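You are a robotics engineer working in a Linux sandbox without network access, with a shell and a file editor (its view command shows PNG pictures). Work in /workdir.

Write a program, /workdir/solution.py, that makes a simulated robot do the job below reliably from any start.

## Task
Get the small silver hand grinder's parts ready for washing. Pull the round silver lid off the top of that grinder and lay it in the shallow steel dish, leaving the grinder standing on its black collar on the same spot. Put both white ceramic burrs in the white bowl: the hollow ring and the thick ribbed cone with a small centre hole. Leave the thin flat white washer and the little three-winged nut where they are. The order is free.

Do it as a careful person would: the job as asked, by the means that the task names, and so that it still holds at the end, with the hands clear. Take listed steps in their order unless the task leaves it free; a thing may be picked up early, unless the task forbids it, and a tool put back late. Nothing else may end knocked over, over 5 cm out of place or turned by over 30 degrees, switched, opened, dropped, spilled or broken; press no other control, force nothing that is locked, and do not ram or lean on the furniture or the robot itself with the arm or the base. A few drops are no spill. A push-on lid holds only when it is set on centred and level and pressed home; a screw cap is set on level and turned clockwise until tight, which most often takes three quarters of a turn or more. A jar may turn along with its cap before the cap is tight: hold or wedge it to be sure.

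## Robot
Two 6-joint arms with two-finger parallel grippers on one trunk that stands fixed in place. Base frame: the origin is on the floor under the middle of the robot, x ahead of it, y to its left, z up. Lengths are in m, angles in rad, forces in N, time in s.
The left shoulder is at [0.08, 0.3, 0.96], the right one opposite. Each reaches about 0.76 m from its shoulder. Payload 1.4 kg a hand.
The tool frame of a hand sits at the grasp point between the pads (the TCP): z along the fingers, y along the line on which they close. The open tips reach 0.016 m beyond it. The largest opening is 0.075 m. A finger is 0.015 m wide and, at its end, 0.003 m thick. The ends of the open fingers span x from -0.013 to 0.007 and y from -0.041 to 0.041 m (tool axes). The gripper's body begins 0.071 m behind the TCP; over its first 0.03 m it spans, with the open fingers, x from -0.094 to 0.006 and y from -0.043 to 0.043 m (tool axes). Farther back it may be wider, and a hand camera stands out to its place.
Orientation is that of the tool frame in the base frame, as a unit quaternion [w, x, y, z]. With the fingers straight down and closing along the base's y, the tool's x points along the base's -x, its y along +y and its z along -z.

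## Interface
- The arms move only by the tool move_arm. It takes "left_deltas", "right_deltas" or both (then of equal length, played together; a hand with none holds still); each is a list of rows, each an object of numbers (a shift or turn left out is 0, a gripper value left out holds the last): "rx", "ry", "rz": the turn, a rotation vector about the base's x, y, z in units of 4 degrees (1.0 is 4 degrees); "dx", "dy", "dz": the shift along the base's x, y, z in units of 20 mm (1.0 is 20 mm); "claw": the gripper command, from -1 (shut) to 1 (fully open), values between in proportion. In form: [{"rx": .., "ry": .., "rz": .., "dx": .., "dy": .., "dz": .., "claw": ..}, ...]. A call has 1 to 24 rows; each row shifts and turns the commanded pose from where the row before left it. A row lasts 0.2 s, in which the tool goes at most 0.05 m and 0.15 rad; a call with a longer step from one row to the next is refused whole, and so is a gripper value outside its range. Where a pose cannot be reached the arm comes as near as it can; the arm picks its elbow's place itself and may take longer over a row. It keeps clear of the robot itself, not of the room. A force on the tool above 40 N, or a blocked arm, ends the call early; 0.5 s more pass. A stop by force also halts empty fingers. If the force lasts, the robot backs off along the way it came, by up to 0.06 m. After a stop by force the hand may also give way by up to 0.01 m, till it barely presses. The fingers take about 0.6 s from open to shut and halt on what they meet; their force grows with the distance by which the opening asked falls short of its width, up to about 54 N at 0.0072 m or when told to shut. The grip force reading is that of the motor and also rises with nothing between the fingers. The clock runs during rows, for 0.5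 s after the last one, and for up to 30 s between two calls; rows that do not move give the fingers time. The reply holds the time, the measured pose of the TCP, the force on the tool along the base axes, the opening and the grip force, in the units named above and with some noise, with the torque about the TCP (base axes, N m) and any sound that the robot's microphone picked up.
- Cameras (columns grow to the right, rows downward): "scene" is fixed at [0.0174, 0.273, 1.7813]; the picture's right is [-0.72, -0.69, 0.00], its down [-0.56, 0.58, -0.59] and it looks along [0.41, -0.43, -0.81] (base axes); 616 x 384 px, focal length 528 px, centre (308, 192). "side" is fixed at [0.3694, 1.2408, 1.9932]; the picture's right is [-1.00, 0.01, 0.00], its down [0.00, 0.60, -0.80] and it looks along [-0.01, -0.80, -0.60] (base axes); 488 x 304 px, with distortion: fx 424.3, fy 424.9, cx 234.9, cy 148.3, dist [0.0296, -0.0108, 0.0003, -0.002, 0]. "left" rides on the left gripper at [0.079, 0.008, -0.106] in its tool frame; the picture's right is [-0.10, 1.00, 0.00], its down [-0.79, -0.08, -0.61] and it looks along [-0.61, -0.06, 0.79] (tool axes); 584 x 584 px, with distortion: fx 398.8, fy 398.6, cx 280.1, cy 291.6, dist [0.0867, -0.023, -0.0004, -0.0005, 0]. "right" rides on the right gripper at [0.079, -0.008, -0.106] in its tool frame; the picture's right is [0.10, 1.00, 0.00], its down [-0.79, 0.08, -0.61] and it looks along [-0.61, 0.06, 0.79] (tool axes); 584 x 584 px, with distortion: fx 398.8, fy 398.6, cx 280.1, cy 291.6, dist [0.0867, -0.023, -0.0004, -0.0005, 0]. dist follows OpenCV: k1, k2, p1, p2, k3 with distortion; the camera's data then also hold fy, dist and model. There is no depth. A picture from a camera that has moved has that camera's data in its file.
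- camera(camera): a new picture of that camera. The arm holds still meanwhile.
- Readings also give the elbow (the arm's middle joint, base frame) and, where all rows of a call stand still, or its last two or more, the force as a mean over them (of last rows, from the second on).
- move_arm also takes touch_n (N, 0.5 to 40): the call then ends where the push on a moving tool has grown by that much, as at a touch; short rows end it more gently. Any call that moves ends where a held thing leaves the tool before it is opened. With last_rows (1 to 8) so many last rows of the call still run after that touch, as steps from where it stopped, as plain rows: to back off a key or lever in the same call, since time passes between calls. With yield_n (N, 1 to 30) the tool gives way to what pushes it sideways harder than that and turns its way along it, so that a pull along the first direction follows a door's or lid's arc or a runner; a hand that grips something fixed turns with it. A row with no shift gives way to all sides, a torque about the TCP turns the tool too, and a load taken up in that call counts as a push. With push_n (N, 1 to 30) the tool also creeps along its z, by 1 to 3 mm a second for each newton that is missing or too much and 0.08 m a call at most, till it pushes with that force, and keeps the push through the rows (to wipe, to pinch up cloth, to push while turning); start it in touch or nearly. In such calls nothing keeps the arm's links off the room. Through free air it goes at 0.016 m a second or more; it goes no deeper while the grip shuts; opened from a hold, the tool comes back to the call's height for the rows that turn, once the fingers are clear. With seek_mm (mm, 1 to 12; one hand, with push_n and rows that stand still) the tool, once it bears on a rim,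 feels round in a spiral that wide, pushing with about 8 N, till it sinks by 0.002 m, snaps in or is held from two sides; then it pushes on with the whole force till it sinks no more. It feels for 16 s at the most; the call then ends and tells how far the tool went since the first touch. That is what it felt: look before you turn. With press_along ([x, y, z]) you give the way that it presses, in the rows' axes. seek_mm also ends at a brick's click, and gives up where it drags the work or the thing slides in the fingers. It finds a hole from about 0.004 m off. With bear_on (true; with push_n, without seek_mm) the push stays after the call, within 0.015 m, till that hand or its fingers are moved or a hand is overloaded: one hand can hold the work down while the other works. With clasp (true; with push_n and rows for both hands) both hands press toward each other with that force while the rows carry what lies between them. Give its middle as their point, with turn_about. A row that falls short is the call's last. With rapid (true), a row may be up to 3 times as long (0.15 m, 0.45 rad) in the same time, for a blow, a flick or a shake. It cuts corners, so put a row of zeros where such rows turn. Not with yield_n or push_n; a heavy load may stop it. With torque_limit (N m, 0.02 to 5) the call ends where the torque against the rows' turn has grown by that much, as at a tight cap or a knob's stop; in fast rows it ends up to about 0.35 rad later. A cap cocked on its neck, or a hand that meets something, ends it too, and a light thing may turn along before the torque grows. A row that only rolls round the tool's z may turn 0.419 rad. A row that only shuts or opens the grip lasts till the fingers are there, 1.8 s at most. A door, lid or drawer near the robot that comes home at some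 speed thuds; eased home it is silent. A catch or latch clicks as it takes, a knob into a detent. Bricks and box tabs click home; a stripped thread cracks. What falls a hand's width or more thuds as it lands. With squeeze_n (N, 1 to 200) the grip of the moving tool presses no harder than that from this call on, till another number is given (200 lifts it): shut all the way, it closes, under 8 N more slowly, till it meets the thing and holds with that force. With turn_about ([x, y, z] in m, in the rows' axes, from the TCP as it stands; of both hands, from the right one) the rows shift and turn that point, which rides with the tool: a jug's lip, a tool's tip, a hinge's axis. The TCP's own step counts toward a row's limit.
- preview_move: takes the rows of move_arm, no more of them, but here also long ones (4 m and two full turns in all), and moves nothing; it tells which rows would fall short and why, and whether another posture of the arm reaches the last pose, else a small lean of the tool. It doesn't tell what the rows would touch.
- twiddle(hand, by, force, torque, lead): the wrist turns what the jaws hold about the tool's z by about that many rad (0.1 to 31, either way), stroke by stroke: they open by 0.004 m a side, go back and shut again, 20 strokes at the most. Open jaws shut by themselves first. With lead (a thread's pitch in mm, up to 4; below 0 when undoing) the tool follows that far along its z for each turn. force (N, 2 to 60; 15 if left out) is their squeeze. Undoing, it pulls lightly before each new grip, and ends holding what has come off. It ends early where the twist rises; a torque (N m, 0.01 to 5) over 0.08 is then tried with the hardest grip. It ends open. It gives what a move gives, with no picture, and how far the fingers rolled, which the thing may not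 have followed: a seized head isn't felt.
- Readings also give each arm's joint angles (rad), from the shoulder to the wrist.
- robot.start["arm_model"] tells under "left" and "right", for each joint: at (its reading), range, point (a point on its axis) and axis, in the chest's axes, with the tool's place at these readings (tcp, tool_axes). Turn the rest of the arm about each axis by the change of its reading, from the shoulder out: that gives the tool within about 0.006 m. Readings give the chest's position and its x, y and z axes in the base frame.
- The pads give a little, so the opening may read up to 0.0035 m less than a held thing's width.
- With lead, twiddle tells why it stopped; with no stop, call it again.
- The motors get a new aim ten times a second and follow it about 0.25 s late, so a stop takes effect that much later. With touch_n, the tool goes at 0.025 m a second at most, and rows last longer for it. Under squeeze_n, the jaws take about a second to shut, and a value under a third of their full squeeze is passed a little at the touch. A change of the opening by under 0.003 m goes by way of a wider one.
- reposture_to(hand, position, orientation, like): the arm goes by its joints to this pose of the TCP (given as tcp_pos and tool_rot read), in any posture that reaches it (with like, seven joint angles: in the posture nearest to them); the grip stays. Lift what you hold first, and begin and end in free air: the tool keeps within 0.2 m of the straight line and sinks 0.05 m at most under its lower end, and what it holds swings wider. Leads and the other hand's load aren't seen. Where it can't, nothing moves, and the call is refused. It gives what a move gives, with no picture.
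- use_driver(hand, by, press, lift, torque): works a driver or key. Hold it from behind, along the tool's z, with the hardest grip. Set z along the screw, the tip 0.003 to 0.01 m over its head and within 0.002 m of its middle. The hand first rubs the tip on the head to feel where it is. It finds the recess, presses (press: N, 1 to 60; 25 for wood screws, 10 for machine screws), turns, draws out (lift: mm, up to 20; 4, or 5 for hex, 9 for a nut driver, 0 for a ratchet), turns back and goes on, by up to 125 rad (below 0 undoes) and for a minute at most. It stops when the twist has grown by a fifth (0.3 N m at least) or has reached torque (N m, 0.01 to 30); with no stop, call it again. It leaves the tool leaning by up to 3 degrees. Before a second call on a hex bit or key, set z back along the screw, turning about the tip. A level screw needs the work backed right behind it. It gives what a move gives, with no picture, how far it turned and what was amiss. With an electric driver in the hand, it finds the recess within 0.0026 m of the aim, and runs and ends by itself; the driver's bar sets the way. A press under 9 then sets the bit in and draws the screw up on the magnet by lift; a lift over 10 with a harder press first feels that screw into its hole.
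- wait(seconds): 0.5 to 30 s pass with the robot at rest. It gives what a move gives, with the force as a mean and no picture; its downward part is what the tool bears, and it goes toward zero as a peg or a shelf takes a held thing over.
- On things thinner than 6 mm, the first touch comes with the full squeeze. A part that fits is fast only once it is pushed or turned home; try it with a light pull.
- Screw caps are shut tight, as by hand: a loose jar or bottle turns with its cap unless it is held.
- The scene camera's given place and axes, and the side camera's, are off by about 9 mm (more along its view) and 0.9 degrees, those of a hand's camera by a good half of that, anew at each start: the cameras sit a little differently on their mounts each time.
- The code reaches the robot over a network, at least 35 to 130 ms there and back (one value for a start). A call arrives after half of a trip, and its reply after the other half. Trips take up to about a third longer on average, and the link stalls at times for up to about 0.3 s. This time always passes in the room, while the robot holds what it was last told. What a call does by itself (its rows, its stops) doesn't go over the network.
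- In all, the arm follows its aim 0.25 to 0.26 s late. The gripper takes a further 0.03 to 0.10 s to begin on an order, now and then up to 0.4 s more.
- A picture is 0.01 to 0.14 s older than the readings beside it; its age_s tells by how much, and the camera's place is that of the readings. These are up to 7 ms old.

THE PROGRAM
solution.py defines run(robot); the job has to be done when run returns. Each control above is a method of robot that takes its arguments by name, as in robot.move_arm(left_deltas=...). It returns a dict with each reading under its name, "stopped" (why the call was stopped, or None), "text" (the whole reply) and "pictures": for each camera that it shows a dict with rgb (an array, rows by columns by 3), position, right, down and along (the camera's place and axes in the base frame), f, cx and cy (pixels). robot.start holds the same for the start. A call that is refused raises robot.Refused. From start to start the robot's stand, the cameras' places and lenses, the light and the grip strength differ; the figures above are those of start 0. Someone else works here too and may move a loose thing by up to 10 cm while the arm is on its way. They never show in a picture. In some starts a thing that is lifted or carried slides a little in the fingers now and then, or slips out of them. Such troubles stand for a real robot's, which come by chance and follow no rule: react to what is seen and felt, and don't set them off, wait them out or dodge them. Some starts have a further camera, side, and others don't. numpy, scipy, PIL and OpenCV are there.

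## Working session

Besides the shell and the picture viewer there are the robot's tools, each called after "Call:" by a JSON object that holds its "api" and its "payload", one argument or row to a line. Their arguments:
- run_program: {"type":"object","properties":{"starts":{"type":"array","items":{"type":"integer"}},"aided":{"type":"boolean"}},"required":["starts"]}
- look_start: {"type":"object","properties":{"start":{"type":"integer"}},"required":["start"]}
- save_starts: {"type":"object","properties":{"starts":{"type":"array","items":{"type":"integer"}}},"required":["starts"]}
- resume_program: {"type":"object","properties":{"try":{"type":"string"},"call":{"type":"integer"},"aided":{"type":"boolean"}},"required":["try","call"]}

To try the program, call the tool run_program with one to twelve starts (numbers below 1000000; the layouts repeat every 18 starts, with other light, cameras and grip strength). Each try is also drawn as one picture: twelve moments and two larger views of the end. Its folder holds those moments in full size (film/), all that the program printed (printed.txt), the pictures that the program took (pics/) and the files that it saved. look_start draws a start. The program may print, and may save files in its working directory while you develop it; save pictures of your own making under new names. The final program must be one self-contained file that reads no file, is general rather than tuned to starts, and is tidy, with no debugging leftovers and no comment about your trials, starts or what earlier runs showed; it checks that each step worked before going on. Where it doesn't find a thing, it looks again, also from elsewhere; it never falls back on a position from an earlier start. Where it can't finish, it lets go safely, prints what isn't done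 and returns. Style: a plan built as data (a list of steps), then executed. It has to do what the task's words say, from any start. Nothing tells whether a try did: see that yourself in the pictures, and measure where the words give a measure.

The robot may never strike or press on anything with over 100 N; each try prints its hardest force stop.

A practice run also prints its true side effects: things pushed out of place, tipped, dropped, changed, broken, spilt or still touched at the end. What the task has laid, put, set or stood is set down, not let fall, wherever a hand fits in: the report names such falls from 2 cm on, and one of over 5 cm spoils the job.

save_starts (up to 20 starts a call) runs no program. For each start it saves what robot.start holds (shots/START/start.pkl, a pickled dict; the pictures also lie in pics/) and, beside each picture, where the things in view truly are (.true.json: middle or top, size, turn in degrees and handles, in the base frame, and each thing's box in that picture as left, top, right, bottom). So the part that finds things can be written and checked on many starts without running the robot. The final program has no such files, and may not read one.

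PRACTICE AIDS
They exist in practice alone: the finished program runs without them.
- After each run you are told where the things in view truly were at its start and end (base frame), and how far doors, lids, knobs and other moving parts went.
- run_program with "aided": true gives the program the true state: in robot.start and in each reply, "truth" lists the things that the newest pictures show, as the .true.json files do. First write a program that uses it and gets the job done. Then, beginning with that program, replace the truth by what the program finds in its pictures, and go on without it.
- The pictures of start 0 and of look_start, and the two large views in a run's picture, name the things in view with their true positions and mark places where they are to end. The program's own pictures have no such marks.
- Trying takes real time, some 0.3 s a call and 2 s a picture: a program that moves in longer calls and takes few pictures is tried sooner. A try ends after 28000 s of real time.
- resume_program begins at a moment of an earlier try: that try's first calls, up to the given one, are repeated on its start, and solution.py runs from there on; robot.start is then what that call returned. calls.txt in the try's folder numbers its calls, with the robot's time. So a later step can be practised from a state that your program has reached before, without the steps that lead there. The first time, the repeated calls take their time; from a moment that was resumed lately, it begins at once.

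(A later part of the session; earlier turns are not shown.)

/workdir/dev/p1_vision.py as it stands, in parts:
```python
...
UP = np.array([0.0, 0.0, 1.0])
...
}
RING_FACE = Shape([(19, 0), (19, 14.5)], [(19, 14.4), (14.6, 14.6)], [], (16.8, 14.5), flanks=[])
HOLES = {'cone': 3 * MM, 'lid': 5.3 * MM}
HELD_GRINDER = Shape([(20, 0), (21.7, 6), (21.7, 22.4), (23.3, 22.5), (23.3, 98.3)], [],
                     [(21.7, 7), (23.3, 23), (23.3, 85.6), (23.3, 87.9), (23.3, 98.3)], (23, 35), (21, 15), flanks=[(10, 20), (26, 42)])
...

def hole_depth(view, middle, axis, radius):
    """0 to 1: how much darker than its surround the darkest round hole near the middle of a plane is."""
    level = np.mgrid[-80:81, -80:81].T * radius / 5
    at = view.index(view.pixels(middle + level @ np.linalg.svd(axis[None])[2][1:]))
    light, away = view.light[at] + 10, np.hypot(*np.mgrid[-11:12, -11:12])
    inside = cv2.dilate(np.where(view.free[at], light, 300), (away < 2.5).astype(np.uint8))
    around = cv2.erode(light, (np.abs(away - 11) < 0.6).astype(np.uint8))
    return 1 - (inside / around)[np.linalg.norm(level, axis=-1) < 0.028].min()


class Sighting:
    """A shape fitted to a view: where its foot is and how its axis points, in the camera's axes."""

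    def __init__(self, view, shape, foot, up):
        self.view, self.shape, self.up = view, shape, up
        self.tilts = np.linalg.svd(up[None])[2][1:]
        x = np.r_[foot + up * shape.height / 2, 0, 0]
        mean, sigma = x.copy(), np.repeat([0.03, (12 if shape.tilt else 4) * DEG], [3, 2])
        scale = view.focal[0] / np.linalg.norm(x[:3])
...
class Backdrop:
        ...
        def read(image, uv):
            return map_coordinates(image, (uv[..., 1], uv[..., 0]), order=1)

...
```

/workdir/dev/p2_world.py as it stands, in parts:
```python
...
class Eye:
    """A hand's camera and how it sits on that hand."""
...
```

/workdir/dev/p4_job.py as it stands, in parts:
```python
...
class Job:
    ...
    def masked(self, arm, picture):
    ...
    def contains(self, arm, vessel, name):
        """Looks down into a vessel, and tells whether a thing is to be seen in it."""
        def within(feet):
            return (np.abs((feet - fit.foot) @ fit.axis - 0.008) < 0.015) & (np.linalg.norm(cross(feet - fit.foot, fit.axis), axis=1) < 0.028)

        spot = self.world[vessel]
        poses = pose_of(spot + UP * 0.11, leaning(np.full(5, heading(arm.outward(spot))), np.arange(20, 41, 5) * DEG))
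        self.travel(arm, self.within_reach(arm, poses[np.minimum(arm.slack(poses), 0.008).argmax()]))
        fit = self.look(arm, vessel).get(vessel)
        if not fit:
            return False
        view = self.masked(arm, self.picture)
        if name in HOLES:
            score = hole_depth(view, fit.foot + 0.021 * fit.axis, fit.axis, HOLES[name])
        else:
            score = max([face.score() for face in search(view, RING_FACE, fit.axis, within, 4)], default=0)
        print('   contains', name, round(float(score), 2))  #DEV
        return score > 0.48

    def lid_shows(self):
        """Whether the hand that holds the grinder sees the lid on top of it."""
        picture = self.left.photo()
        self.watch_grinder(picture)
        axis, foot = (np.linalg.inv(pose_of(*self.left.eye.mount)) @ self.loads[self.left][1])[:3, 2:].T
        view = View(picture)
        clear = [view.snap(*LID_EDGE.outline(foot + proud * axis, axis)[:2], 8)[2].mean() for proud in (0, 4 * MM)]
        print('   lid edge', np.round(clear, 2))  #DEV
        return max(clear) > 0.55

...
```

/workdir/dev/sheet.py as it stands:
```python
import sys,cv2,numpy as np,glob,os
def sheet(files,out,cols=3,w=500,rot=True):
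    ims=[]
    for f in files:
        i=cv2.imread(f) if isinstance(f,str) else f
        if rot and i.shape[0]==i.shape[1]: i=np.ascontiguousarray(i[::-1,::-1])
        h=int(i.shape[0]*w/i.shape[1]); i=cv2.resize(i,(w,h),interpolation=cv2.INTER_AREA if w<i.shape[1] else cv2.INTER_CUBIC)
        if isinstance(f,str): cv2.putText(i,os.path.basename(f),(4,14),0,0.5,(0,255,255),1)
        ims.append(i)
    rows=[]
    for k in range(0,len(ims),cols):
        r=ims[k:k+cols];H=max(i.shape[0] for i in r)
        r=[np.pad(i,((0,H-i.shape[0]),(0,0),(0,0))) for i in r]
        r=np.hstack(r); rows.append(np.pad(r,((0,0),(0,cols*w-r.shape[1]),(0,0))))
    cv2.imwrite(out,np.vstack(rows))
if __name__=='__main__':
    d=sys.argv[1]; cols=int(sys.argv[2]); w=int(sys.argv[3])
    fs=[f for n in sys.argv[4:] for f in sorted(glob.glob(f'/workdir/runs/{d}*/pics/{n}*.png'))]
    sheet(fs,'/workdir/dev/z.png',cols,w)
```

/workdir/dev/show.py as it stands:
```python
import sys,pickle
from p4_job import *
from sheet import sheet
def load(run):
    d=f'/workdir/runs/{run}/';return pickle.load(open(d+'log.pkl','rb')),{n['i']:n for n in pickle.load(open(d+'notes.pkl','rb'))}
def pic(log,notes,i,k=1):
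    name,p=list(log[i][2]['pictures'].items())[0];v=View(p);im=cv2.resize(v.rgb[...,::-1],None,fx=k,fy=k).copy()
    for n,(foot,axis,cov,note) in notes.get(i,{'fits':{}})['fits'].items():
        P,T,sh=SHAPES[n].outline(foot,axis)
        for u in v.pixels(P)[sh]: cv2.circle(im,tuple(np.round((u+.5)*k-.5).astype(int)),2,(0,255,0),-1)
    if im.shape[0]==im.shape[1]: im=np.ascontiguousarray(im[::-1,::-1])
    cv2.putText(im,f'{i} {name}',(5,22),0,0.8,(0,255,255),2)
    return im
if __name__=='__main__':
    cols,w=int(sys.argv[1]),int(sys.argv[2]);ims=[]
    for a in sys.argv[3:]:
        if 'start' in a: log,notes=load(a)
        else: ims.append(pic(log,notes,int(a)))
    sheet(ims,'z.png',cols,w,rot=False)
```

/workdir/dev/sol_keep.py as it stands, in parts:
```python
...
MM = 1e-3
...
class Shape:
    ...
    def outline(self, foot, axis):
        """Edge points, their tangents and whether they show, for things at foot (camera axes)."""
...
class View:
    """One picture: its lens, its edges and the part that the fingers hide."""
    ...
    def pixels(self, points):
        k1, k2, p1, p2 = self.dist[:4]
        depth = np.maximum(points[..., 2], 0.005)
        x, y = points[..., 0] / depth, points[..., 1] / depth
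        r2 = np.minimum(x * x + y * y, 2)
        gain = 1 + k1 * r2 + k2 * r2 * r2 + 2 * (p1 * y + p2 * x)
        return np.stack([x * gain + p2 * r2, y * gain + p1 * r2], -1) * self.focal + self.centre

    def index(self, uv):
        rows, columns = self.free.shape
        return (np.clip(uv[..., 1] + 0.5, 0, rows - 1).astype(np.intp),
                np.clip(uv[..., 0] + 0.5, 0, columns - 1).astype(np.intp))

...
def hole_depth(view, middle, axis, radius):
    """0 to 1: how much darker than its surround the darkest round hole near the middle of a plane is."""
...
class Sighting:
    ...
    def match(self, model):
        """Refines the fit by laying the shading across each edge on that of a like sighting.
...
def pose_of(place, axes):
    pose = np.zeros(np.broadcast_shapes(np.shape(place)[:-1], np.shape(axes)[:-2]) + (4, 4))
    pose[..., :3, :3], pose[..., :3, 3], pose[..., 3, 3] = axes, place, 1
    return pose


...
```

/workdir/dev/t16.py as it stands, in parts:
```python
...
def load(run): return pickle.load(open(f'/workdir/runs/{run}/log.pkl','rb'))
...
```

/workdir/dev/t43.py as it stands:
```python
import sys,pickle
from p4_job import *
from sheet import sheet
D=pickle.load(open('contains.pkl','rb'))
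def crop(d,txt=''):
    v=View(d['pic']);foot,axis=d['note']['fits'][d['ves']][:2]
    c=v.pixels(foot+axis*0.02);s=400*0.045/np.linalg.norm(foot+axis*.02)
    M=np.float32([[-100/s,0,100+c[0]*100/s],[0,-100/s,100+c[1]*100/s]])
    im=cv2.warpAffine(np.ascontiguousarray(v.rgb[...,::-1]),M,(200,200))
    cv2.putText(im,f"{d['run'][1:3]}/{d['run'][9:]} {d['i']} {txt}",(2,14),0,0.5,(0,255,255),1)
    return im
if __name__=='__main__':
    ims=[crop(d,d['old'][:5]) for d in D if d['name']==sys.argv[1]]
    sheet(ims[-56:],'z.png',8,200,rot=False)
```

View /workdir/dev/z.png

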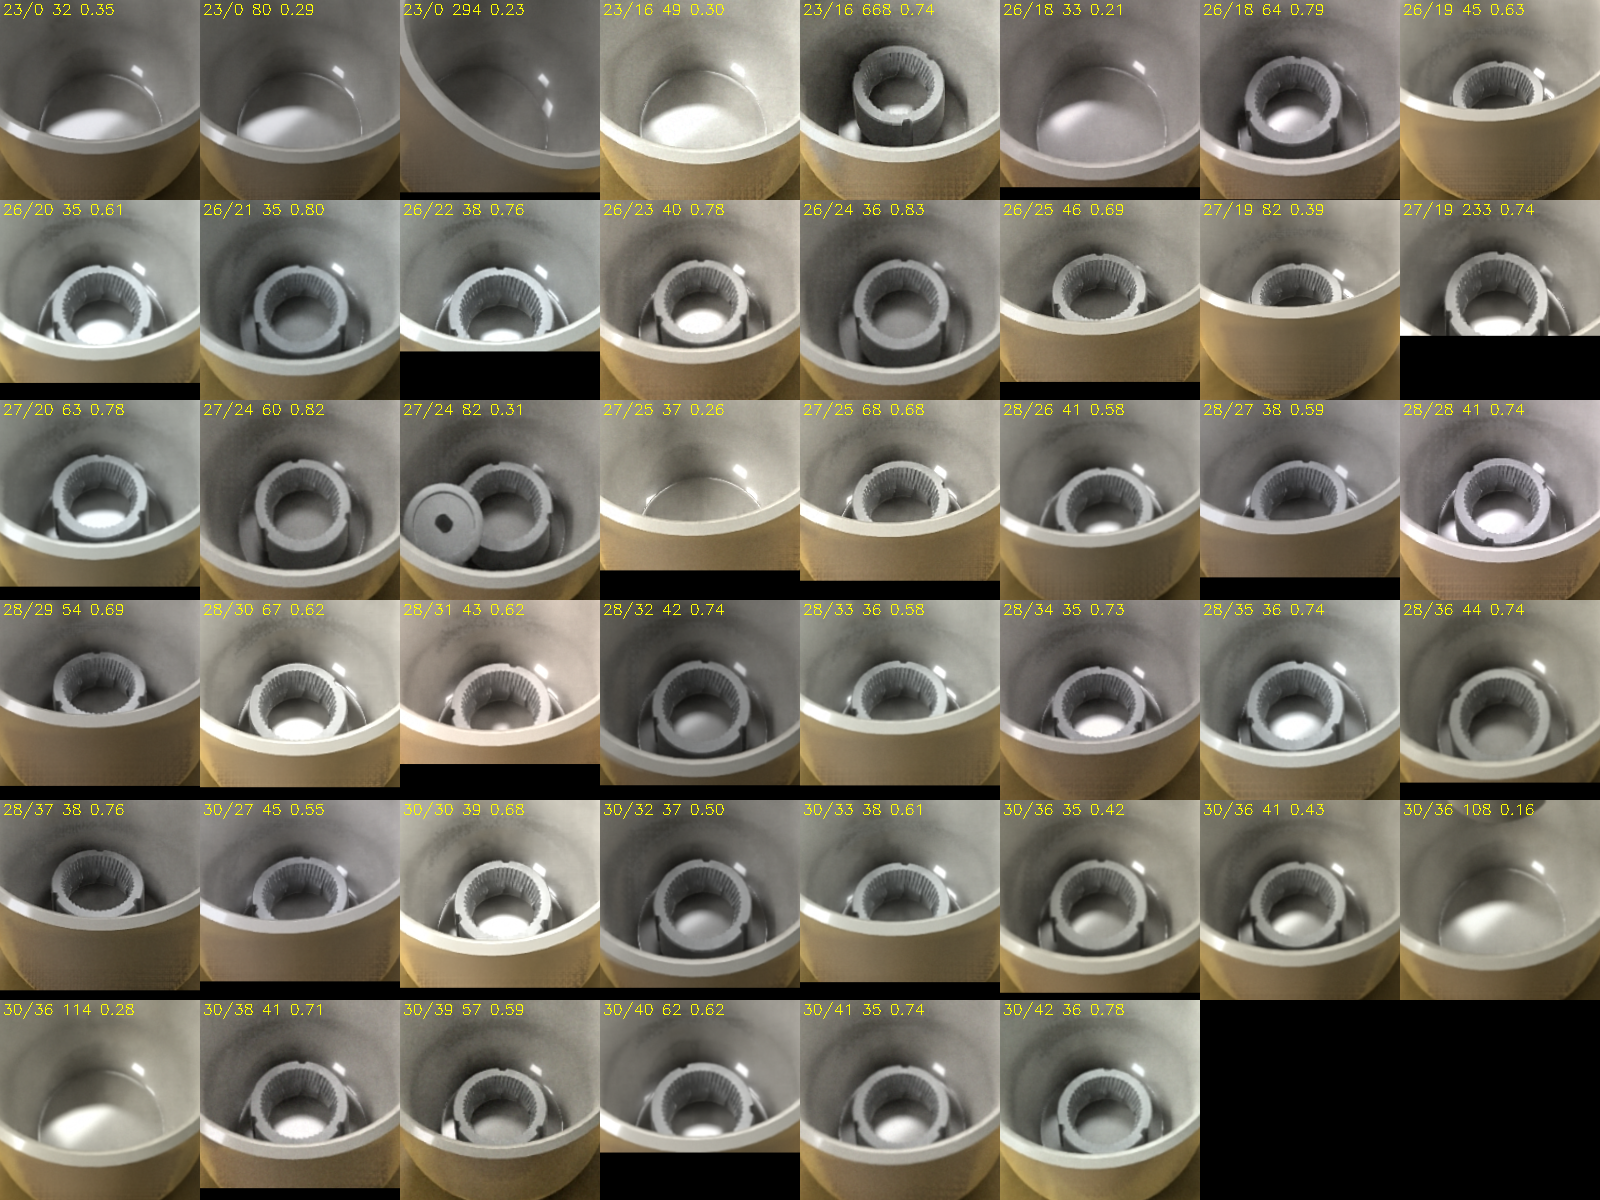

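```bash
cd /workdir/dev; cat > t45.py <<'E'
from t43 import *
def mark(view, middle, axis, pale, dark, share):
    level=np.linalg.svd(axis[None])[2][1:]
    centres=np.mgrid[-28:29,-28:29].reshape(2,-1).T*MM
    centres=centres[np.hypot(*centres.T)<0.028]
    ways=np.linspace(0,2*np.pi,24,endpoint=False);ways=np.c_[np.cos(ways),np.sin(ways)]
    def light(radii):
        at=view.index(view.pixels(middle+(centres[:,None]+np.multiply.outer(np.array(radii)*MM,ways)[:,None])@level))
        return np.where(view.free[at],view.light[at]+10,np.nan)
    c=np.nan_to_num(1-light(dark).max(0)/light(pale).min(0))
    return np.quantile(c,1-share,axis=1).max()
import warnings
for name,pale,dark,share,h in (('ring',(15.8,17.8),(12.8,20.8),0.4,17.5),('ring',(16,17.6),(12.5,21),0.35,17.5),('ring',(16,17.6),(12.5,21),0.45,17.5),('ring',(16.8,),(12.5,21),0.4,17.5),('ring',(16.3,17.3),(12,),0.4,17.5),('cone',(6.6,),(0,1.3),1,21),('cone',(6.6,),(0,),1,21),('cone',(6.6,),(0,1),0.9,21),('lid',(11.6,),(0,2.4),1,21),('lid',(11.6,),(0,2),0.9,16)):
    P,N=[],[]
    for d in D:
        if (d['ves']=='dish')!=(name=='lid'): continue
        v=View(d['pic']);foot,axis=d['note']['fits'][d['ves']][:2]
        s=mark(v,foot+h*MM*axis,axis,pale,dark,share)
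        key=(d['run'][1:3]+'/'+d['run'][9:],d['i'])
        if name=='ring':
            if d['name']=='cone' and key not in (('23/0',80),('30/36',108),('30/36',114),('27/24',82),('27/19',114),('28/36',81)): continue
            neg=key in (('23/0',32),('23/0',80),('23/0',294),('23/16',49),('26/18',33),('27/25',37),('30/36',108),('30/36',114))
        elif name=='cone':
            neg=d['name']=='ring' and key!=('27/19',233) or key in (('23/0',80),('23/16',670),('27/19',114),('27/20',84),('27/25',89),('30/36',108),('30/36',114))
        else:
            neg=d['ins']['lid'] is None or np.hypot(*d['ins']['lid'][0][:2])>45
        (N if neg else P).append((round(float(s),2),)+key)
    print(name,pale,dark,share,'\n  P',sorted(P)[:5],'\n  N',sorted(N)[::-1][:4])
E
python3 t45.py
```

```text
ring (15.8, 17.8) (12.8, 20.8) 0.4 
  P [(0.23, '27/19', 82), (0.27, '28/27', 38), (0.27, '28/29', 54), (0.27, '30/33', 38), (0.28, '28/31', 43)] 
  N [(0.02, '27/25', 37), (0.01, '23/0', 294), (0.0, '30/36', 114), (0.0, '30/36', 108)]
ring (16, 17.6) (12.5, 21) 0.35 
  P [(0.29, '27/19', 82), (0.33, '26/19', 45), (0.33, '27/19', 114), (0.34, '28/27', 38), (0.35, '28/31', 43)] 
  N [(0.05, '27/25', 37), (0.01, '30/36', 114), (0.01, '30/36', 108), (0.01, '26/18', 33)]
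ring (16, 17.6) (12.5, 21) 0.45 
  P [(0.22, '27/19', 82), (0.28, '30/40', 62), (0.29, '28/31', 43), (0.3, '28/33', 36), (0.3, '28/37', 38)] 
  N [(0.02, '27/25', 37), (0.0, '30/36', 114), (0.0, '30/36', 108), (0.0, '26/18', 33)]
ring (16.8,) (12.5, 21) 0.4 
  P [(0.32, '27/19', 82), (0.35, '27/19', 114), (0.36, '26/19', 45), (0.36, '28/27', 38), (0.38, '27/25', 68)] 
  N [(0.07, '27/25', 37), (0.02, '23/0', 294), (0.02, '23/0', 80), (0.02, '23/0', 32)]
ring (16.3, 17.3) (12,) 0.4 
  P [(0.42, '30/36', 35), (0.43, '28/36', 81), (0.43, '30/36', 41), (0.44, '23/16', 668), (0.44, '26/23', 40)] 
  N [(0.31, '30/36', 114), (0.31, '23/0', 80), (0.29, '23/0', 32), (0.22, '23/16', 49)]
cone (6.6,) (0, 1.3) 1 
  P [(0.23, '27/19', 233), (0.28, '28/36', 81), (0.47, '30/27', 73), (0.48, '30/27', 67), (0.59, '28/31', 70)] 
  N [(0.45, '28/29', 54), (0.44, '26/25', 46), (0.42, '28/30', 67), (0.38, '28/37', 38)]
cone (6.6,) (0,) 1 
  P [(0.3, '27/19', 233), (0.35, '28/36', 81), (0.62, '30/27', 73), (0.65, '30/27', 67), (0.66, '27/24', 82)] 
  N [(0.51, '28/29', 54), (0.5, '27/25', 89), (0.49, '26/24', 36), (0.48, '28/30', 67)]
cone (6.6,) (0, 1) 0.9 
  P [(0.3, '27/19', 233), (0.35, '28/36', 81), (0.56, '30/27', 73), (0.61, '30/27', 67), (0.65, '27/24', 82)] 
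  N [(0.59, '30/36', 41), (0.57, '28/29', 54), (0.52, '28/28', 41), (0.5, '28/35', 36)]
lid (11.6,) (0, 2.4) 1 
  P [(0.55, '30/33', 179), (0.64, '27/25', 235), (0.67, '27/20', 243), (0.75, '28/31', 140), (0.78, '26/22', 155)] 
  N [(-0.0, '27/19', 240)]
lid (11.6,) (0, 2) 0.9 
  P [(0.68, '27/25', 235), (0.69, '27/20', 243), (0.75, '28/31', 140), (0.75, '30/33', 179), (0.79, '26/19', 164)] 
  N [(0.03, '27/19', 240)]
```

```bash
cd /workdir/dev; cat > t46.py <<'E'
from t43 import *
def mark(view, middle, axis, pale, dark, share):
    centres=np.mgrid[-28:29,-28:29].reshape(2,-1).T*MM
    centres=centres[np.hypot(*centres.T)<0.028]
    ways=np.linspace(0,2*np.pi,72,endpoint=False)
    def light(radii):
        circles=np.multiply.outer(np.array(radii)*MM,np.c_[np.cos(ways),np.sin(ways)])
        at=view.index(view.pixels(middle+(centres[:,None]+circles[:,None])@np.linalg.svd(axis[None])[2][1:]))
        return np.where(view.free[at],view.light[at]+10,np.nan)
    return np.quantile(np.nan_to_num(1-light(dark).max(0)/light(pale).min(0)),1-share,axis=1).max()
for name,f in (('ring',lambda v,m,a:mark(v,m-0.0035*a,a,(16.8,),(12.5,21),0.4)),('ring',lambda v,m,a:mark(v,m,a,(16.8,),(12.5,21),0.4)),('cone',lambda v,m,a:hole_depth(v,m,a,3*MM)),('cone',lambda v,m,a:mark(v,m,a,(6,7),(0,1.3),1)),('cone',lambda v,m,a:mark(v,m,a,(4.5,6,7.5),(0,1.2),1))):
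    P,N=[],[]
    for d in D:
        if (d['ves']=='dish')!=(name=='lid'): continue
        v=View(d['pic']);foot,axis=d['note']['fits'][d['ves']][:2]
        s=f(v,foot+21*MM*axis,axis)
        key=(d['run'][1:3]+'/'+d['run'][9:],d['i'])
        if name=='ring':
            if d['name']=='cone' and key not in (('23/0',80),('30/36',108),('30/36',114),('27/24',82),('27/19',114),('28/36',81)): continue
            neg=key in (('23/0',32),('23/0',80),('23/0',294),('23/16',49),('26/18',33),('27/25',37),('30/36',108),('30/36',114))
        elif name=='cone':
            neg=d['name']=='ring' or key in (('23/0',80),('23/16',670),('27/19',114),('27/20',84),('27/25',89),('30/36',108),('30/36',114))
        (N if neg else P).append((round(float(s),2),)+key)
    print(name,'\n  P',sorted(P)[:5],'\n  N',sorted(N)[::-1][:6])
E
python3 t46.py
```

```text
ring 
  P [(0.32, '27/19', 82), (0.33, '26/19', 45), (0.33, '28/27', 38), (0.35, '28/37', 38), (0.36, '27/19', 114)] 
  N [(0.05, '27/25', 37), (0.02, '23/0', 80), (0.02, '23/0', 32), (0.01, '30/36', 114), (0.01, '30/36', 108), (0.01, '26/18', 33)]
ring 
  P [(0.31, '27/19', 82), (0.32, '26/19', 45), (0.32, '28/27', 38), (0.32, '30/33', 38), (0.33, '28/37', 38)] 
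  N [(0.05, '27/25', 37), (0.02, '23/0', 294), (0.01, '30/36', 114), (0.01, '30/36', 108), (0.01, '26/18', 33), (0.01, '23/0', 80)]
cone 
  P [(0.11, '28/36', 81), (0.3, '30/27', 73), (0.43, '30/27', 67), (0.61, '27/24', 82), (0.63, '28/29', 79)] 
  N [(0.38, '28/30', 67), (0.36, '26/25', 46), (0.34, '28/29', 54), (0.31, '30/27', 45), (0.29, '30/40', 62), (0.29, '28/31', 43)]
cone 
  P [(0.27, '28/36', 81), (0.36, '28/31', 70), (0.43, '30/27', 73), (0.47, '30/27', 67), (0.62, '28/29', 79)] 
  N [(0.39, '28/29', 54), (0.37, '26/25', 46), (0.34, '28/30', 67), (0.3, '30/27', 45), (0.28, '28/31', 43), (0.27, '26/18', 64)]
cone 
  P [(0.18, '30/27', 73), (0.23, '28/36', 81), (0.3, '28/31', 70), (0.46, '30/27', 67), (0.52, '27/24', 82)] 
  N [(0.28, '30/27', 45), (0.25, '28/31', 43), (0.25, '28/29', 54), (0.22, '28/30', 67), (0.2, '30/40', 62), (0.16, '26/18', 64)]
```

```bash
cd /workdir/dev; cat > t46.py <<'E'
from t43 import *
def mark(view, middle, axis, pale, dark, share, k=0):
    centres=np.mgrid[-28:29,-28:29].reshape(2,-1).T*MM
    centres=centres[np.hypot(*centres.T)<0.028]
    ways=np.linspace(0,2*np.pi,48,endpoint=False)
    def light(radii):
        circles=np.multiply.outer(np.array(radii)*MM,np.c_[np.cos(ways),np.sin(ways)])
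        at=view.index(view.pixels(middle+(centres[:,None]+circles[:,None])@np.linalg.svd(axis[None])[2][1:]))
        return np.where(view.free[at],view.light[at]+10,np.nan)
    p=light(pale)
    return (np.quantile(np.nan_to_num(1-light(dark).max(0)/p.min(0)),1-share,axis=1)-k*np.nan_to_num(1-p.min((0,2))/p.max((0,2)))).max()
for name,a in (('cone',((6,),(0,1),1,1)),('cone',((5.5,),(0,1),1,1)),('cone',((6,),(0,),1,1)),('cone',((5,6),(0,),1,1)),('cone',((5.5,),(0,1),1,0.6)),('lid',((10,),(0,2),1,1)),('lid',((9,),(0,2),1,1))):
    P,N=[],[]
    for d in D:
        if (d['ves']=='dish')!=(name=='lid'): continue
        v=View(d['pic']);foot,axis=d['note']['fits'][d['ves']][:2]
        s=mark(v,foot+21*MM*axis,axis,*a)
        key=(d['run'][1:3]+'/'+d['run'][9:],d['i'])
        if name=='cone':
            neg=d['name']=='ring' or key in (('23/0',80),('23/16',670),('27/19',114),('27/20',84),('27/25',89),('30/36',108),('30/36',114))
        else:
            neg=d['ins']['lid'] is None or np.hypot(*d['ins']['lid'][0][:2])>45
        (N if neg else P).append((round(float(s),2),)+key)
    print(name,a,'\n  P',sorted(P)[:5],'\n  N',sorted(N)[::-1][:4])
E
python3 t46.py
```

```text
cone ((6,), (0, 1), 1, 1) 
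  P [(-0.3, '28/36', 81), (0.32, '30/27', 67), (0.33, '30/27', 73), (0.46, '27/24', 82), (0.53, '28/29', 79)] 
  N [(0.0, '30/40', 62), (0.0, '28/31', 43), (0.0, '27/25', 89), (0.0, '27/25', 37)]
cone ((5.5,), (0, 1), 1, 1) 
  P [(-0.35, '28/36', 81), (0.35, '30/27', 67), (0.35, '30/27', 73), (0.48, '27/24', 82), (0.54, '28/29', 79)] 
  N [(0.0, '30/40', 62), (0.0, '28/31', 43), (0.0, '27/25', 89), (0.0, '27/25', 37)]
cone ((6,), (0,), 1, 1) 
  P [(-0.3, '28/36', 81), (0.43, '30/27', 73), (0.45, '30/27', 67), (0.47, '27/24', 82), (0.61, '28/34', 59)] 
  N [(0.09, '27/25', 89), (0.02, '28/31', 43), (0.01, '27/19', 114), (0.0, '30/40', 62)]
cone ((5, 6), (0,), 1, 1) 
  P [(-0.31, '28/36', 81), (0.43, '30/27', 73), (0.44, '30/27', 67), (0.47, '27/24', 82), (0.6, '28/29', 79)] 
  N [(0.0, '30/40', 62), (0.0, '28/31', 43), (0.0, '27/25', 89), (0.0, '27/25', 68)]
cone ((5.5,), (0, 1), 1, 0.6) 
  P [(-0.18, '28/36', 81), (0.42, '30/27', 67), (0.43, '30/27', 73), (0.55, '27/24', 82), (0.59, '28/29', 79)] 
  N [(0.14, '27/25', 89), (0.09, '28/31', 43), (0.07, '27/25', 68), (0.06, '28/33', 36)]
lid ((10,), (0, 2), 1, 1) 
  P [(0.34, '27/25', 235), (0.4, '30/33', 179), (0.58, '27/20', 243), (0.59, '23/0', 355), (0.61, '27/19', 268)] 
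  N [(-0.0, '27/19', 240)]
lid ((9,), (0, 2), 1, 1) 
  P [(0.37, '27/25', 235), (0.4, '30/33', 179), (0.5, '23/0', 355), (0.5, '26/21', 122), (0.53, '26/23', 227)] 
  N [(-0.0, '27/19', 240)]
```

```bash
cd /workdir/dev; cat > t46.py <<'E'
from t43 import *
def mark(view, middle, axis, radii, share, roll):
    centres=np.mgrid[-28:29,-28:29].reshape(2,-1).T
    ways=np.linspace(0,2*np.pi,48,endpoint=False)
    circles=np.multiply.outer(radii,np.c_[np.cos(ways),np.sin(ways)])
    spots=(centres[np.hypot(*centres.T)<28,None]+circles[:,None])*MM
    at=view.index(view.pixels(middle+spots@np.linalg.svd(axis[None])[2][1:]))
    pale,*dark=np.where(view.free[at],np.log(view.light[at]+10),np.nan)
    contrast=pale-np.max(dark,0)-np.abs(pale-np.roll(pale,roll,1))*k
    return np.quantile(np.nan_to_num(contrast),1-share,axis=1).max()
for k,roll in ((1,4),(1.5,6),(1,12),(2,3)):
  for name,a in (('ring',((16.8,12.5,21),0.3)),('cone',((5.7,0,1),1)),('lid',((10,0,2),1))):
    P,N=[],[]
    for d in D:
        if (d['ves']=='dish')!=(name=='lid'): continue
        v=View(d['pic']);foot,axis=d['note']['fits'][d['ves']][:2]
        s=mark(v,foot+19*MM*axis,axis,*a,roll)
        key=(d['run'][1:3]+'/'+d['run'][9:],d['i'])
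        if name=='ring':
            if d['name']=='cone' and key not in (('23/0',80),('30/36',108),('30/36',114),('27/24',82),('27/19',114),('28/36',81)): continue
            neg=key in (('23/0',32),('23/0',80),('23/0',294),('23/16',49),('26/18',33),('27/25',37),('30/36',108),('30/36',114))
        elif name=='cone':
            neg=d['name']=='ring' or key in (('23/0',80),('23/16',670),('27/19',114),('27/20',84),('27/25',89),('30/36',108),('30/36',114))
        else:
            neg=d['ins']['lid'] is None or np.hypot(*d['ins']['lid'][0][:2])>45
        (N if neg else P).append(round(float(s),2))
    print(k,roll,name,'  P',sorted(P)[:5],'  N',sorted(N)[::-1][:4])
E
python3 t46.py
```

```text
1 4 ring   P [0.29, 0.32, 0.34, 0.38, 0.38]   N [0.0, 0.0, 0.0, 0.0]
1 4 cone   P [-0.22, 0.65, 0.82, 1.02, 1.04]   N [0.24, 0.23, 0.11, 0.11]
1 4 lid   P [0.93, 0.97, 1.1, 1.3, 1.37]   N [-0.0]
1.5 6 ring   P [0.09, 0.15, 0.17, 0.27, 0.3]   N [0.0, 0.0, 0.0, 0.0]
1.5 6 cone   P [-0.42, 0.61, 0.78, 0.95, 1.0]   N [0.0, 0.0, 0.0, 0.0]
1.5 6 lid   P [0.92, 0.94, 1.07, 1.28, 1.34]   N [-0.0]
1 12 ring   P [0.15, 0.16, 0.16, 0.27, 0.28]   N [0.0, 0.0, 0.0, 0.0]
1 12 cone   P [-0.28, 0.58, 0.81, 0.92, 1.01]   N [0.13, 0.12, 0.05, 0.0]
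1 12 lid   P [0.91, 0.94, 1.06, 1.3, 1.37]   N [-0.0]
2 3 ring   P [0.2, 0.23, 0.24, 0.33, 0.34]   N [0.0, 0.0, 0.0, 0.0]
2 3 cone   P [-0.39, 0.64, 0.79, 1.0, 1.0]   N [0.0, 0.0, 0.0, 0.0]
2 3 lid   P [0.91, 0.93, 1.04, 1.26, 1.34]   N [-0.0]
```

```bash
cd /workdir/dev; cp p1_vision.py old30_p1.py; cp p4_job.py old30_p4.py; python3 - <<'E'
import re
s=open('p1_vision.py').read()
a=s.index('def hole_depth'); b=s.index('class Sighting')
s=s[:a]+'''def shows_mark(view, middle, axis, mark):
    """Whether a mark is to be seen near the middle of a plane."""
    centres, ways = np.mgrid[-28:29, -28:29].reshape(2, -1).T, np.linspace(0, 2 * np.pi, 48, endpoint=False)
    circles = np.multiply.outer([mark.pale, *mark.dark], np.c_[np.cos(ways), np.sin(ways)])
    spots = (centres[np.hypot(*centres.T) < 28, None] + circles[:, None]) * MM
    at = view.index(view.pixels(middle + spots @ np.linalg.svd(axis[None])[2][1:]))
    pale, *dark = np.where(view.free[at], np.log(view.light[at] + 10), np.nan)
    contrast = np.nan_to_num(pale - np.max(dark, 0) - 2 * np.abs(pale - np.roll(pale, 3, 1)))
    print('   mark', round(float(np.quantile(contrast, 1 - mark.share, axis=1).max()), 2))  #DEV
    return np.quantile(contrast, 1 - mark.share, axis=1).max() > mark.contrast


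'''+s[b:]
a=s.index('RING_FACE = '); b=s.index('HELD_GRINDER = ')
s=s[:a]+'''# What tells a thing in a vessel: the radii (mm) of an evenly pale circle and of darker ones, and for what share of the way round.
Mark = namedtuple('Mark', 'pale dark share contrast')
MARKS = {'ring': Mark(16.8, (12.5, 21), 0.3, 0.08), 'cone': Mark(5.7, (0, 1), 1, 0.3), 'lid': Mark(10, (0, 2), 1, 0.4)}
'''+s[b:]
open('p1_vision.py','w').write(s)
s=open('p4_job.py').read()
a=s.index("        def within(feet):\n            return (np.abs((feet - fit.foot)"); b=s.index("        spot = self.world[vessel]\n        poses = pose_of(spot + UP * 0.11")
s=s[:a]+s[b:]
a=s.index("        if not fit:\n            return False\n        view = self.masked(arm, self.picture)"); b=s.index("    def lid_shows")
s=s[:a]+'''        print('   contains', name)  #DEV
        return fit and shows_mark(self.masked(arm, self.picture), fit.foot + 0.019 * fit.axis, fit.axis, MARKS[name])

'''+s[b:]
open('p4_job.py','w').write(s)
E
cd ../runs; grep -n "STEP pull" 030_start27/trace.txt 030_start33/trace.txt; sed -n '/STEP pull/,$p' 030_start27/trace.txt | grep -v "   move\|travel" | cut -c1-150 | sed -n 1,75p
```

```text
030_start27/trace.txt:128:112 STEP pull the lid off T281
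030_start27/trace.txt:164:159 STEP pull the lid off T349
030_start27/trace.txt:232:218 STEP pull the lid off T452
030_start27/trace.txt:268:259 STEP pull the lid off T511
030_start33/trace.txt:91: 82 STEP pull the lid off T168
112 STEP pull the lid off T281
120   settle 7 [ 0.4  0.3 -2.3]
121    held 0.92 1 in hand [ 0.8  0.8 -0.3 -0.1  0.1  0.2] foot [-1.3  0.8  6.7] tilt [ 0.23 -0.59] ([0.63, -0.07, 0.965], 2)
124   settle 2 [ 0.1 -0.1  0. ]
125    held 0.92 1 in hand [ 0.8  0.8 -0.5 -0.1  0.2  0.2] foot [-50.7 -19.6   9.7] tilt [-0.01 -0.32] ([0.581, -0.089, 0.968], 2)
127   settle 1 [ 0.9 -0.4  2.4]
128    held 0.89 1 in hand [ 0.8  0.8 -0.5 -0.1  0.2  0.3] foot [-99.6 -20.5  12.1] tilt [-0.14  0.14] ([0.53, -0.091, 0.971], 1)
129   settle 0 [-0.8  1.2  1.1]
130    held 0.88 1 in hand [ 0.9  0.8 -0.5 -0.1  0.3  0.3] foot [-140.   -28.1   10.7] tilt [0.13 0.06] ([0.487, -0.099, 0.969], 4)
133   settle 2 [0.6 0.1 0.8]
134    held 0.85 1 in hand [ 0.8  0.9 -0.4 -0.1  0.1  0.3] foot [-169.2  -30.5   10.4] tilt [-0.17 -0.02] ([0.456, -0.1, 0.968], 6)
137   settle 2 [-0.7 -0.5 -0.9]
138    held 0.89 1 in hand [ 0.7  0.9 -0.3 -0.1 -0.   0.2] foot [-180.2  -19.5    8.5] tilt [ 0.1 -0. ] ([0.444, -0.088, 0.965], 8)
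138    pull room 3.5
138   goal grinder [ 0.45  -0.094  1.023] yaw 85 pitch 55
141 look r 9.8 6.1 1.4 0.0 -2.1 2.1 | grin 0.36/1 (6 -0) t140
141    pull room 3.5
142   settle 0 [ 1.4 -0.7  1.1]
143 look r 8.6 4.9 0.2 -0.5 -3.7 3.0 | bowl 0.45/1 (4 3) grin 0.49/6 (6 -1) t142
151   settle 6 [ 0.4  1.4 -0.1]
153   grasp lid 0.0
155 Trouble: the lid is not between the fingers.
159 look r 11.0 5.1 4.6 -0.7 -0.3 2.2 | cup 0.73/1 (3 3) dish 0.64/4 (4 3) wash 0.58/1 (4 -3) t143
159 STEP pull the lid off T349
160   settle 0 [ 3.4 -0.3 -2.6]
161    held 0.87 1 in hand [ 0.7  1.  -0.2 -0.2 -0.1  0.3] foot [-179.3  -23.7    6.9] tilt [-0.38  0.16] ([0.443, -0.091, 0.963], 7)
161    pull room 3.9
161   goal grinder [ 0.451 -0.098  1.022] yaw 85 pitch 55
164 look r 13.3 2.7 3.1 0.2 -1.4 3.2 | bowl 0.49/0 (6 4) grin 0.42/5 (7 -2) t145
164    pull room 4.2
165   settle 0 [-0.3  0.8 -3.1]
166 look r 15.5 2.9 2.0 0.1 -1.8 4.2 | bowl 0.47/4 (6 6) grin 0.39/5 (7 -3) t146
168   settle 0 [ 0.7 -0.6  0.4]
170   grasp lid 0.0156
172 Trouble: the lid is not between the fingers.
176 look r 11.6 1.4 -3.7 -1.0 -1.9 4.5 | dish 0.91/1 (7 6) cup 0.68/1 (6 6) wash 0.57/1 (6 13) t147
176 STEP bring the grinder back T375
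177   settle 0 [-0.2 -0.6 -0.1]
178    held 0.90 1 in hand [ 0.7  1.  -0.3 -0.2 -0.   0.3] foot [-180.1  -19.5    9.2] tilt [-0.17 -0.23] ([0.44, -0.092, 0.965], 8)
179   settle 0 [-2.4 -3.4 -1.3]
180    held 0.89 1 in hand [ 0.9  1.  -0.4 -0.2  0.2  0.4] foot [-175.4  -29.     8.3] tilt [ 0.94 -0.26] ([0.447, -0.102, 0.965], 7)
183   settle 2 [ 0.   0.1 -0.1]
184    held 0.87 1 in hand [ 0.9  1.  -0.4 -0.2  0.2  0.4] foot [-140.3  -29.4    9.6] tilt [-0.04 -0.07] ([0.483, -0.104, 0.968], 3)
185   settle 0 [ 1.9 -2.3  2.1]
186    held 0.93 1 in hand [ 0.8  1.  -0.4 -0.2  0.1  0.4] foot [-89.2 -22.8  11.9] tilt [-0.35  0.17] ([0.537, -0.096, 0.971], 1)
187   settle 0 [1.3 0.5 1.2]
188    held 0.94 1 in hand [ 0.9  1.  -0.5 -0.2  0.3  0.4] foot [-39.4 -19.7  10.7] tilt [0.22 0.33] ([0.585, -0.095, 0.97], 1)
189   settle 0 [ 0.  -1.  -0.7]
190    held 0.90 1 in hand [ 0.9  1.  -0.5 -0.2  0.3  0.4] foot [-1.3 -0.7  9. ] tilt [ 0.3  -0.11] ([0.624, -0.076, 0.968], 2)
190 STEP stand the grinder on its spot T397
191    backdrop [ 0.3  1.  -1.4  0.1  0.   0. ] lead [ 2.8 -1.3 12.1 -1.3 -1.2 -0.1]
191    held 0.90 1 in hand [ 0.9  1.  -0.5 -0.2  0.2  0.4] foot [-6.5 -4.1  7.6] tilt [ 1.22 -1.02] ([0.624, -0.076, 0.968], 2)
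200   level 7 [-1.1  1.4  1.5  0.4  0.2  0.2]
203    backdrop [ 0.1  0.6 -0.5  0.  -0.  -0. ] lead [ 0.3 -1.8  4.8 -0.7 -0.5  0.1]
203    held 0.94 1 in hand [ 0.9  1.  -0.5 -0.2  0.2  0.4] foot [ 0.2  1.9 -0. ] tilt [ 0.01 -0.51] ([0.63, -0.069, 0.961], 0)
205   RELEASED 0 [ 0.2  1.9 -0.   0.5  0.   0.2] jump [ 1.3 -1.1  2.1 -0.3 -0.5 -0. ]
207 look l 2.3 0.5 2.6 -5.0 -0.0 2.5 | grin 0.88/0 (3 3) dish 0.50/5 (5 3) bowl 0.41/3 (5 3) t151
210 look l 2.9 0.0 -2.0 -2.9 -0.7 5.1 | cup 0.89/2 (5 3) dish 0.69/1 (5 3) bowl 0.70/4 (5 3) wash 0.60/0 t153
210 STEP hold the grinder T424
210   pull plan 86 [ 0.452 -0.085  0.9  ] yaws -10 -90 [85. 55.] reach 0.031 slack [34. 43.] 34 room [21. 23.] 21 inland 0.041 24
210   goal grinder [ 0.623 -0.063  0.958] yaw -10 pitch 65
212 look l 0.0 -2.7 2.6 -4.9 -0.9 5.0 | grin 0.78/1 (2 4) t160
212   pull plan 88 [ 0.452 -0.084  0.9  ] yaws -10 -90 [85. 55.] reach 0.031 slack [32. 45.] 32 room [21. 23.] 21 inland 0.041 25
213   settle 0 [1.4 2.1 1.5]
214 look l -0.4 -2.6 3.7 -5.2 0.0 5.2 | grin 0.89/0 (2 4) wash 0.88/2 (-8 10) t166
216   settle 0 [-1.  -0.7 -0.3]
217 look l -0.1 -1.4 3.8 -5.2 0.1 4.7 | grin 0.93/1 (2 4) wash 0.78/2 (-7 8) t167
218   grasp grinder 0.0456
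218   home error [ 0.1  0.1 -0.1 -0.2 -0.7 -0. ] lead [ 1.6  3.  -6.4  0.2  0.4  0. ]
218 STEP pull the lid off T452
226   settle 7 [ 1.  -0.5 -0.2]
227    held 0.92 1 in hand [-0.   0.8 -0.1 -0.  -0.   0.1] foot [1.3 0.8 9.6] tilt [-0.32 -0.33] ([0.631, -0.067, 0.969], 1)
229   settle 1 [-0.5  0.5 -1.3]
230    held 0.94 1 in hand [-0.1  0.8 -0.  -0.  -0.1  0.1] foot [-51.3 -28.9   8.2] tilt [ 0.1  -0.21] ([0.58, -0.095, 0.967], 0)
231   settle 0 [1.3 0.3 2.9]
```

```bash
cd /workdir/dev; sed -n '/STEP pull/,$p' ../runs/030_start27/trace.txt | grep -v "   move\|travel\|held\|settle" | cut -c1-150 | tail -n +42 | head -40;  python3 show.py 4 400 030_start27 141 143 152 164 166 169
```

```text
253   grasp lid 0.0
255 Trouble: the lid is not between the fingers.
259 look r 8.2 0.2 -5.9 -1.4 -2.3 4.6 | dish 0.93/2 (5 3) cup 0.74/1 (5 4) wash 0.62/1 (4 10) t172
259 STEP pull the lid off T511
261    pull room 10.7
261   goal grinder [ 0.45  -0.094  1.027] yaw 85 pitch 55
264 look r 11.7 4.3 2.6 -0.4 -3.4 4.0 | grin 0.37/2 (7 -1) t174
264    pull room 10.8
266 look r 10.2 2.6 2.3 -1.3 -3.9 4.2 | bowl 0.54/1 (5 4) grin 0.50/5 (7 -2) t176
273   grasp lid 0.0452
275   pull 0.4 [-1.2 -0.5  0.7 -0.3  0.4 -0.1] [-0.7 -0.7  1.2 -0.3  0.5 -0. ] [-5.8  0.1 -1.6] [-1.1  0.5 -0.6] 0.0452 False
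277   pull 1.0 [-1.2 -1.1  1.4 -0.5  0.8 -0.2] [-0.8 -1.3  2.6 -0.6  0.8 -0. ] [-5.1  0.3 -2.9] [-2.3  1.3  0.5] 0.0452 False
279   pull 1.0 [-1.  -1.7  2.4 -0.8  0.5 -0.1] [ 0.  -2.8  3.7 -0.8  0.6 -0.3] [-4.6  1.7 -5.5] [1.3 0.1 0.4] 0.0452 False
281   pull 1.5 [-0.5 -1.6  4.1 -0.3  0.3 -0. ] [ 0.1 -2.   5.7 -0.8  0.5 -0.1] [-3.7  0.  -6.4] [-0.6  1.3  0.1] 0.0452 False
283   pull 17.8 [ 1.2 -0.6  2.8  0.3 -0.7 -0. ] [-0.2  0.6 20.5  1.  -0.6  0.3] [ 0.6  0.5 -2.2] [-0.6  0.1 -1.1] 0.0452 True
287 STEP lay the lid in the dish T550
287   goal dish [ 0.56  -0.187  0.929] yaw 13 pitch 54
289    slid lid 0.58 -3.4
289 look r 7.9 2.0 2.5 -3.2 -0.6 4.0 | dish 0.86/1 (6 4) wash 0.81/2 (-15 1) t177
291    slid lid 0.64 1.1
291 look r 6.6 4.7 2.4 -3.1 -0.6 2.5 | wash 0.78/1 (-12 -6) dish 0.76/1 (6 4) t179
297 look r 6.3 6.5 1.1 -2.5 -0.7 2.2 | dish 0.91/1 (5 4) wash 0.66/1 (3 -4) t180
297    contains lid 0.82
297 STEP bring the grinder back T568
300 look r 9.6 9.5 2.4 -2.0 -1.1 2.7 | dish 0.92/0 (5 4) cup 0.77/1 (6 4) wash 0.56/0 (-0 -3) t181
315 STEP stand the grinder on its spot T596
316    backdrop [ 0.   0.  -0.7  0.1 -0.  -0.2] lead [ 3.2 -0.6 11.9 -1.5 -1.6  0.8]
318   level 1 [ 0.1  0.7  0.8 -0.1  0.1 -0. ]
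321    backdrop [-0.7 -0.  -0.5  0.   0.  -0. ] lead [ 0.3 -0.1  0.9 -0.3 -0.2  0.1]
323   RELEASED 0 [-1.4  1.   0.1  0.2  0.5  0.1] jump [ 0.6  0.1  0.  -0.2 -0.  -0.1]
325 look l 1.5 1.1 3.4 -4.9 0.2 3.0 | grin 0.87/0 (2 5) wash 0.61/4 (30 -15) dish 0.63/9 (5 3) bowl 0.49/4 (6 3) t184
329 look l 2.1 -0.5 1.9 -2.4 -0.8 5.3 | cup 0.90/1 (6 3) bowl 0.79/1 (6 3) dish 0.72/1 (5 3) wash 0.59/0* t186
329 Not confirmed: that the cone is where it belongs.
```

View /workdir/dev/z.png

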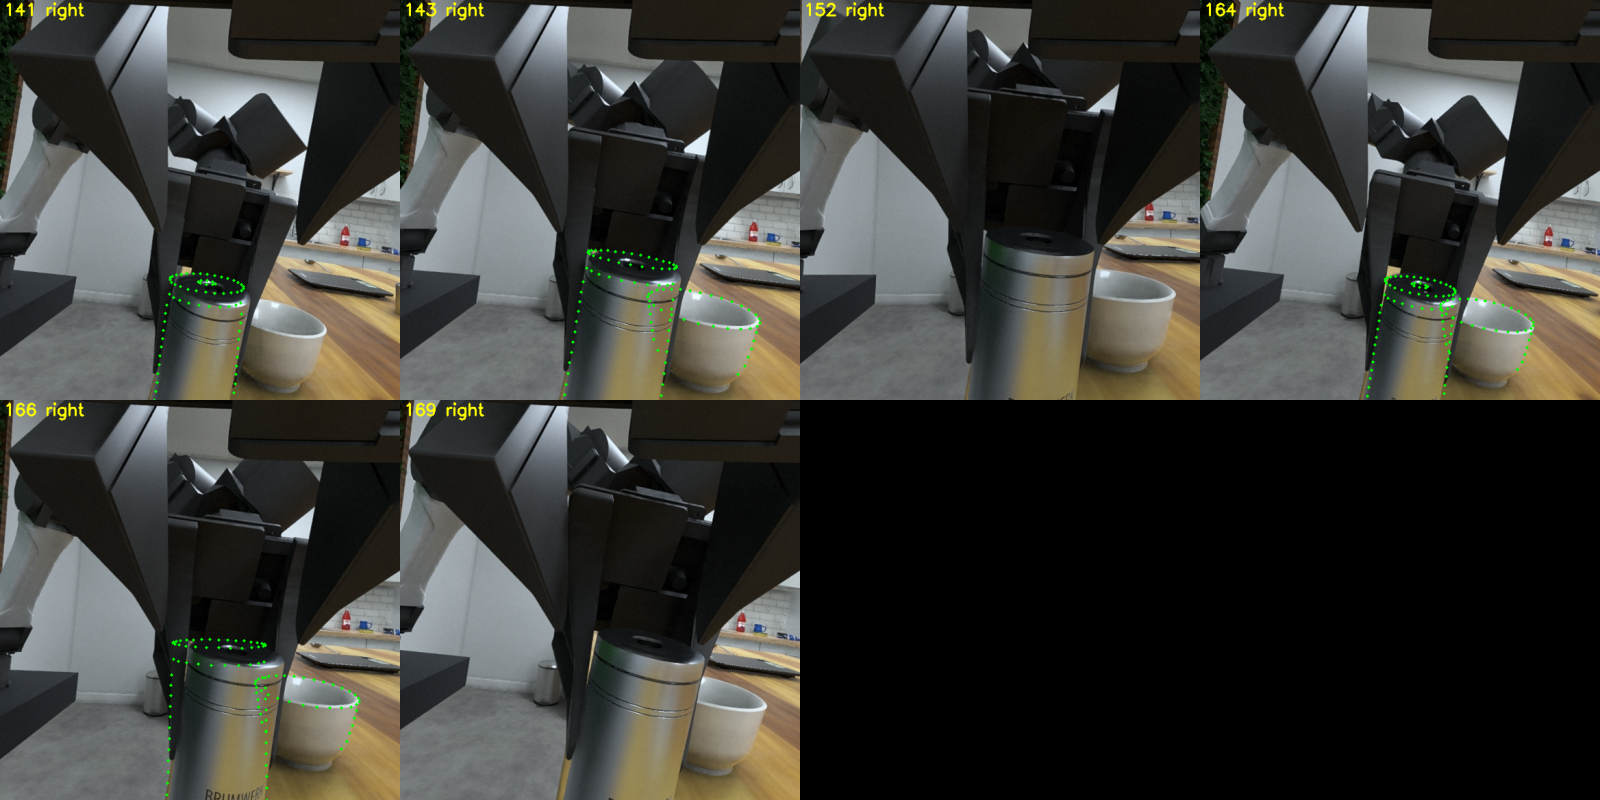

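```bash
cd /workdir/dev; cat > t47.py <<'E'
# dataset of the pulling hand's pictures: lookout, near, final
import sys,pickle,glob,re,os
from p4_job import *
out=[]
for d in sorted(glob.glob('/workdir/runs/02[3-9]*')+glob.glob('/workdir/runs/03*')):
    if not os.path.exists(d+'/log.pkl'): continue
    try: log=pickle.load(open(d+'/log.pkl','rb'));notes={n['i']:n for n in pickle.load(open(d+'/notes.pkl','rb'))}
    except Exception as e: continue
    step=''
    for l in open(d+'/trace.txt'):
        m=re.match(r'\s*(\d+) STEP (\w+)',l)
        if m: step=m[2]
        m=re.match(r'\s*(\d+)\s+grasp lid (.*)',l)
        if not m or step!='pull': continue
        i=int(m[1]);cams=[j for j in range(i,max(i-45,0),-1) if log[j][0]=='camera' and log[j][1]['camera']=='right'][:3][::-1]
        if len(cams)<3 or cams[0] not in notes or cams[1] not in notes: continue
        out.append(dict(run=d.split('/')[-1],i=i,opening=float(m[2]),cams=cams,pics=[log[j][2]['pictures']['right'] for j in cams],notes=[notes.get(j) for j in cams]))
    del log
pickle.dump(out,open('pulls.pkl','wb'))
print(len(out))
E
python3 t47.py; cat > t48.py <<'E'
import sys,pickle
from p4_job import *
from sheet import sheet
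D=pickle.load(open('pulls.pkl','rb'))
def eye(d):
    e=Eye.__new__(Eye);n=d['notes'][1];e.name,e.mount,e.told='right',n['mount'],n['told'];return e
def crop(d,k,fits=(),txt='',size=260,span=0.036,at=None):
    v=View(d['pics'][k])
    if at is None:
        foot,axis=d['notes'][k]['fits']['grinder'][:2];at=foot+axis*0.088
    c=v.pixels(at);s=400*span/np.linalg.norm(at);h=size/2
    M=np.float32([[-h/s,0,h+c[0]*h/s],[0,-h/s,h+c[1]*h/s]])
    im=cv2.warpAffine(np.ascontiguousarray(v.rgb[...,::-1]),M,(size,size),flags=cv2.INTER_CUBIC)
    im=(255*(im/255.)**0.7).astype(np.uint8)
    for shape,foot,axis,col in fits:
        P,T,sh=shape.outline(foot,axis)
        for u in v.pixels(P)[sh]: cv2.circle(im,tuple(np.round(M@np.r_[u,1]).astype(int)),1,col,-1)
    cv2.putText(im,f"{d['run'][1:3]}/{d['run'][9:]} {txt}",(2,14),0,0.5,(0,255,255),1)
    return im
if __name__=='__main__':
    ims=[crop(d,1,[],'%.2f w%.1f'%(d['notes'][1]['fits']['grinder'][3][0],d['opening']*1e3)) for d in D if 'grinder' in d['notes'][1]['fits']]
    sheet(ims[-24:],'z.png',6,260,rot=False)
E
python3 t48.py
```

```text
44
```

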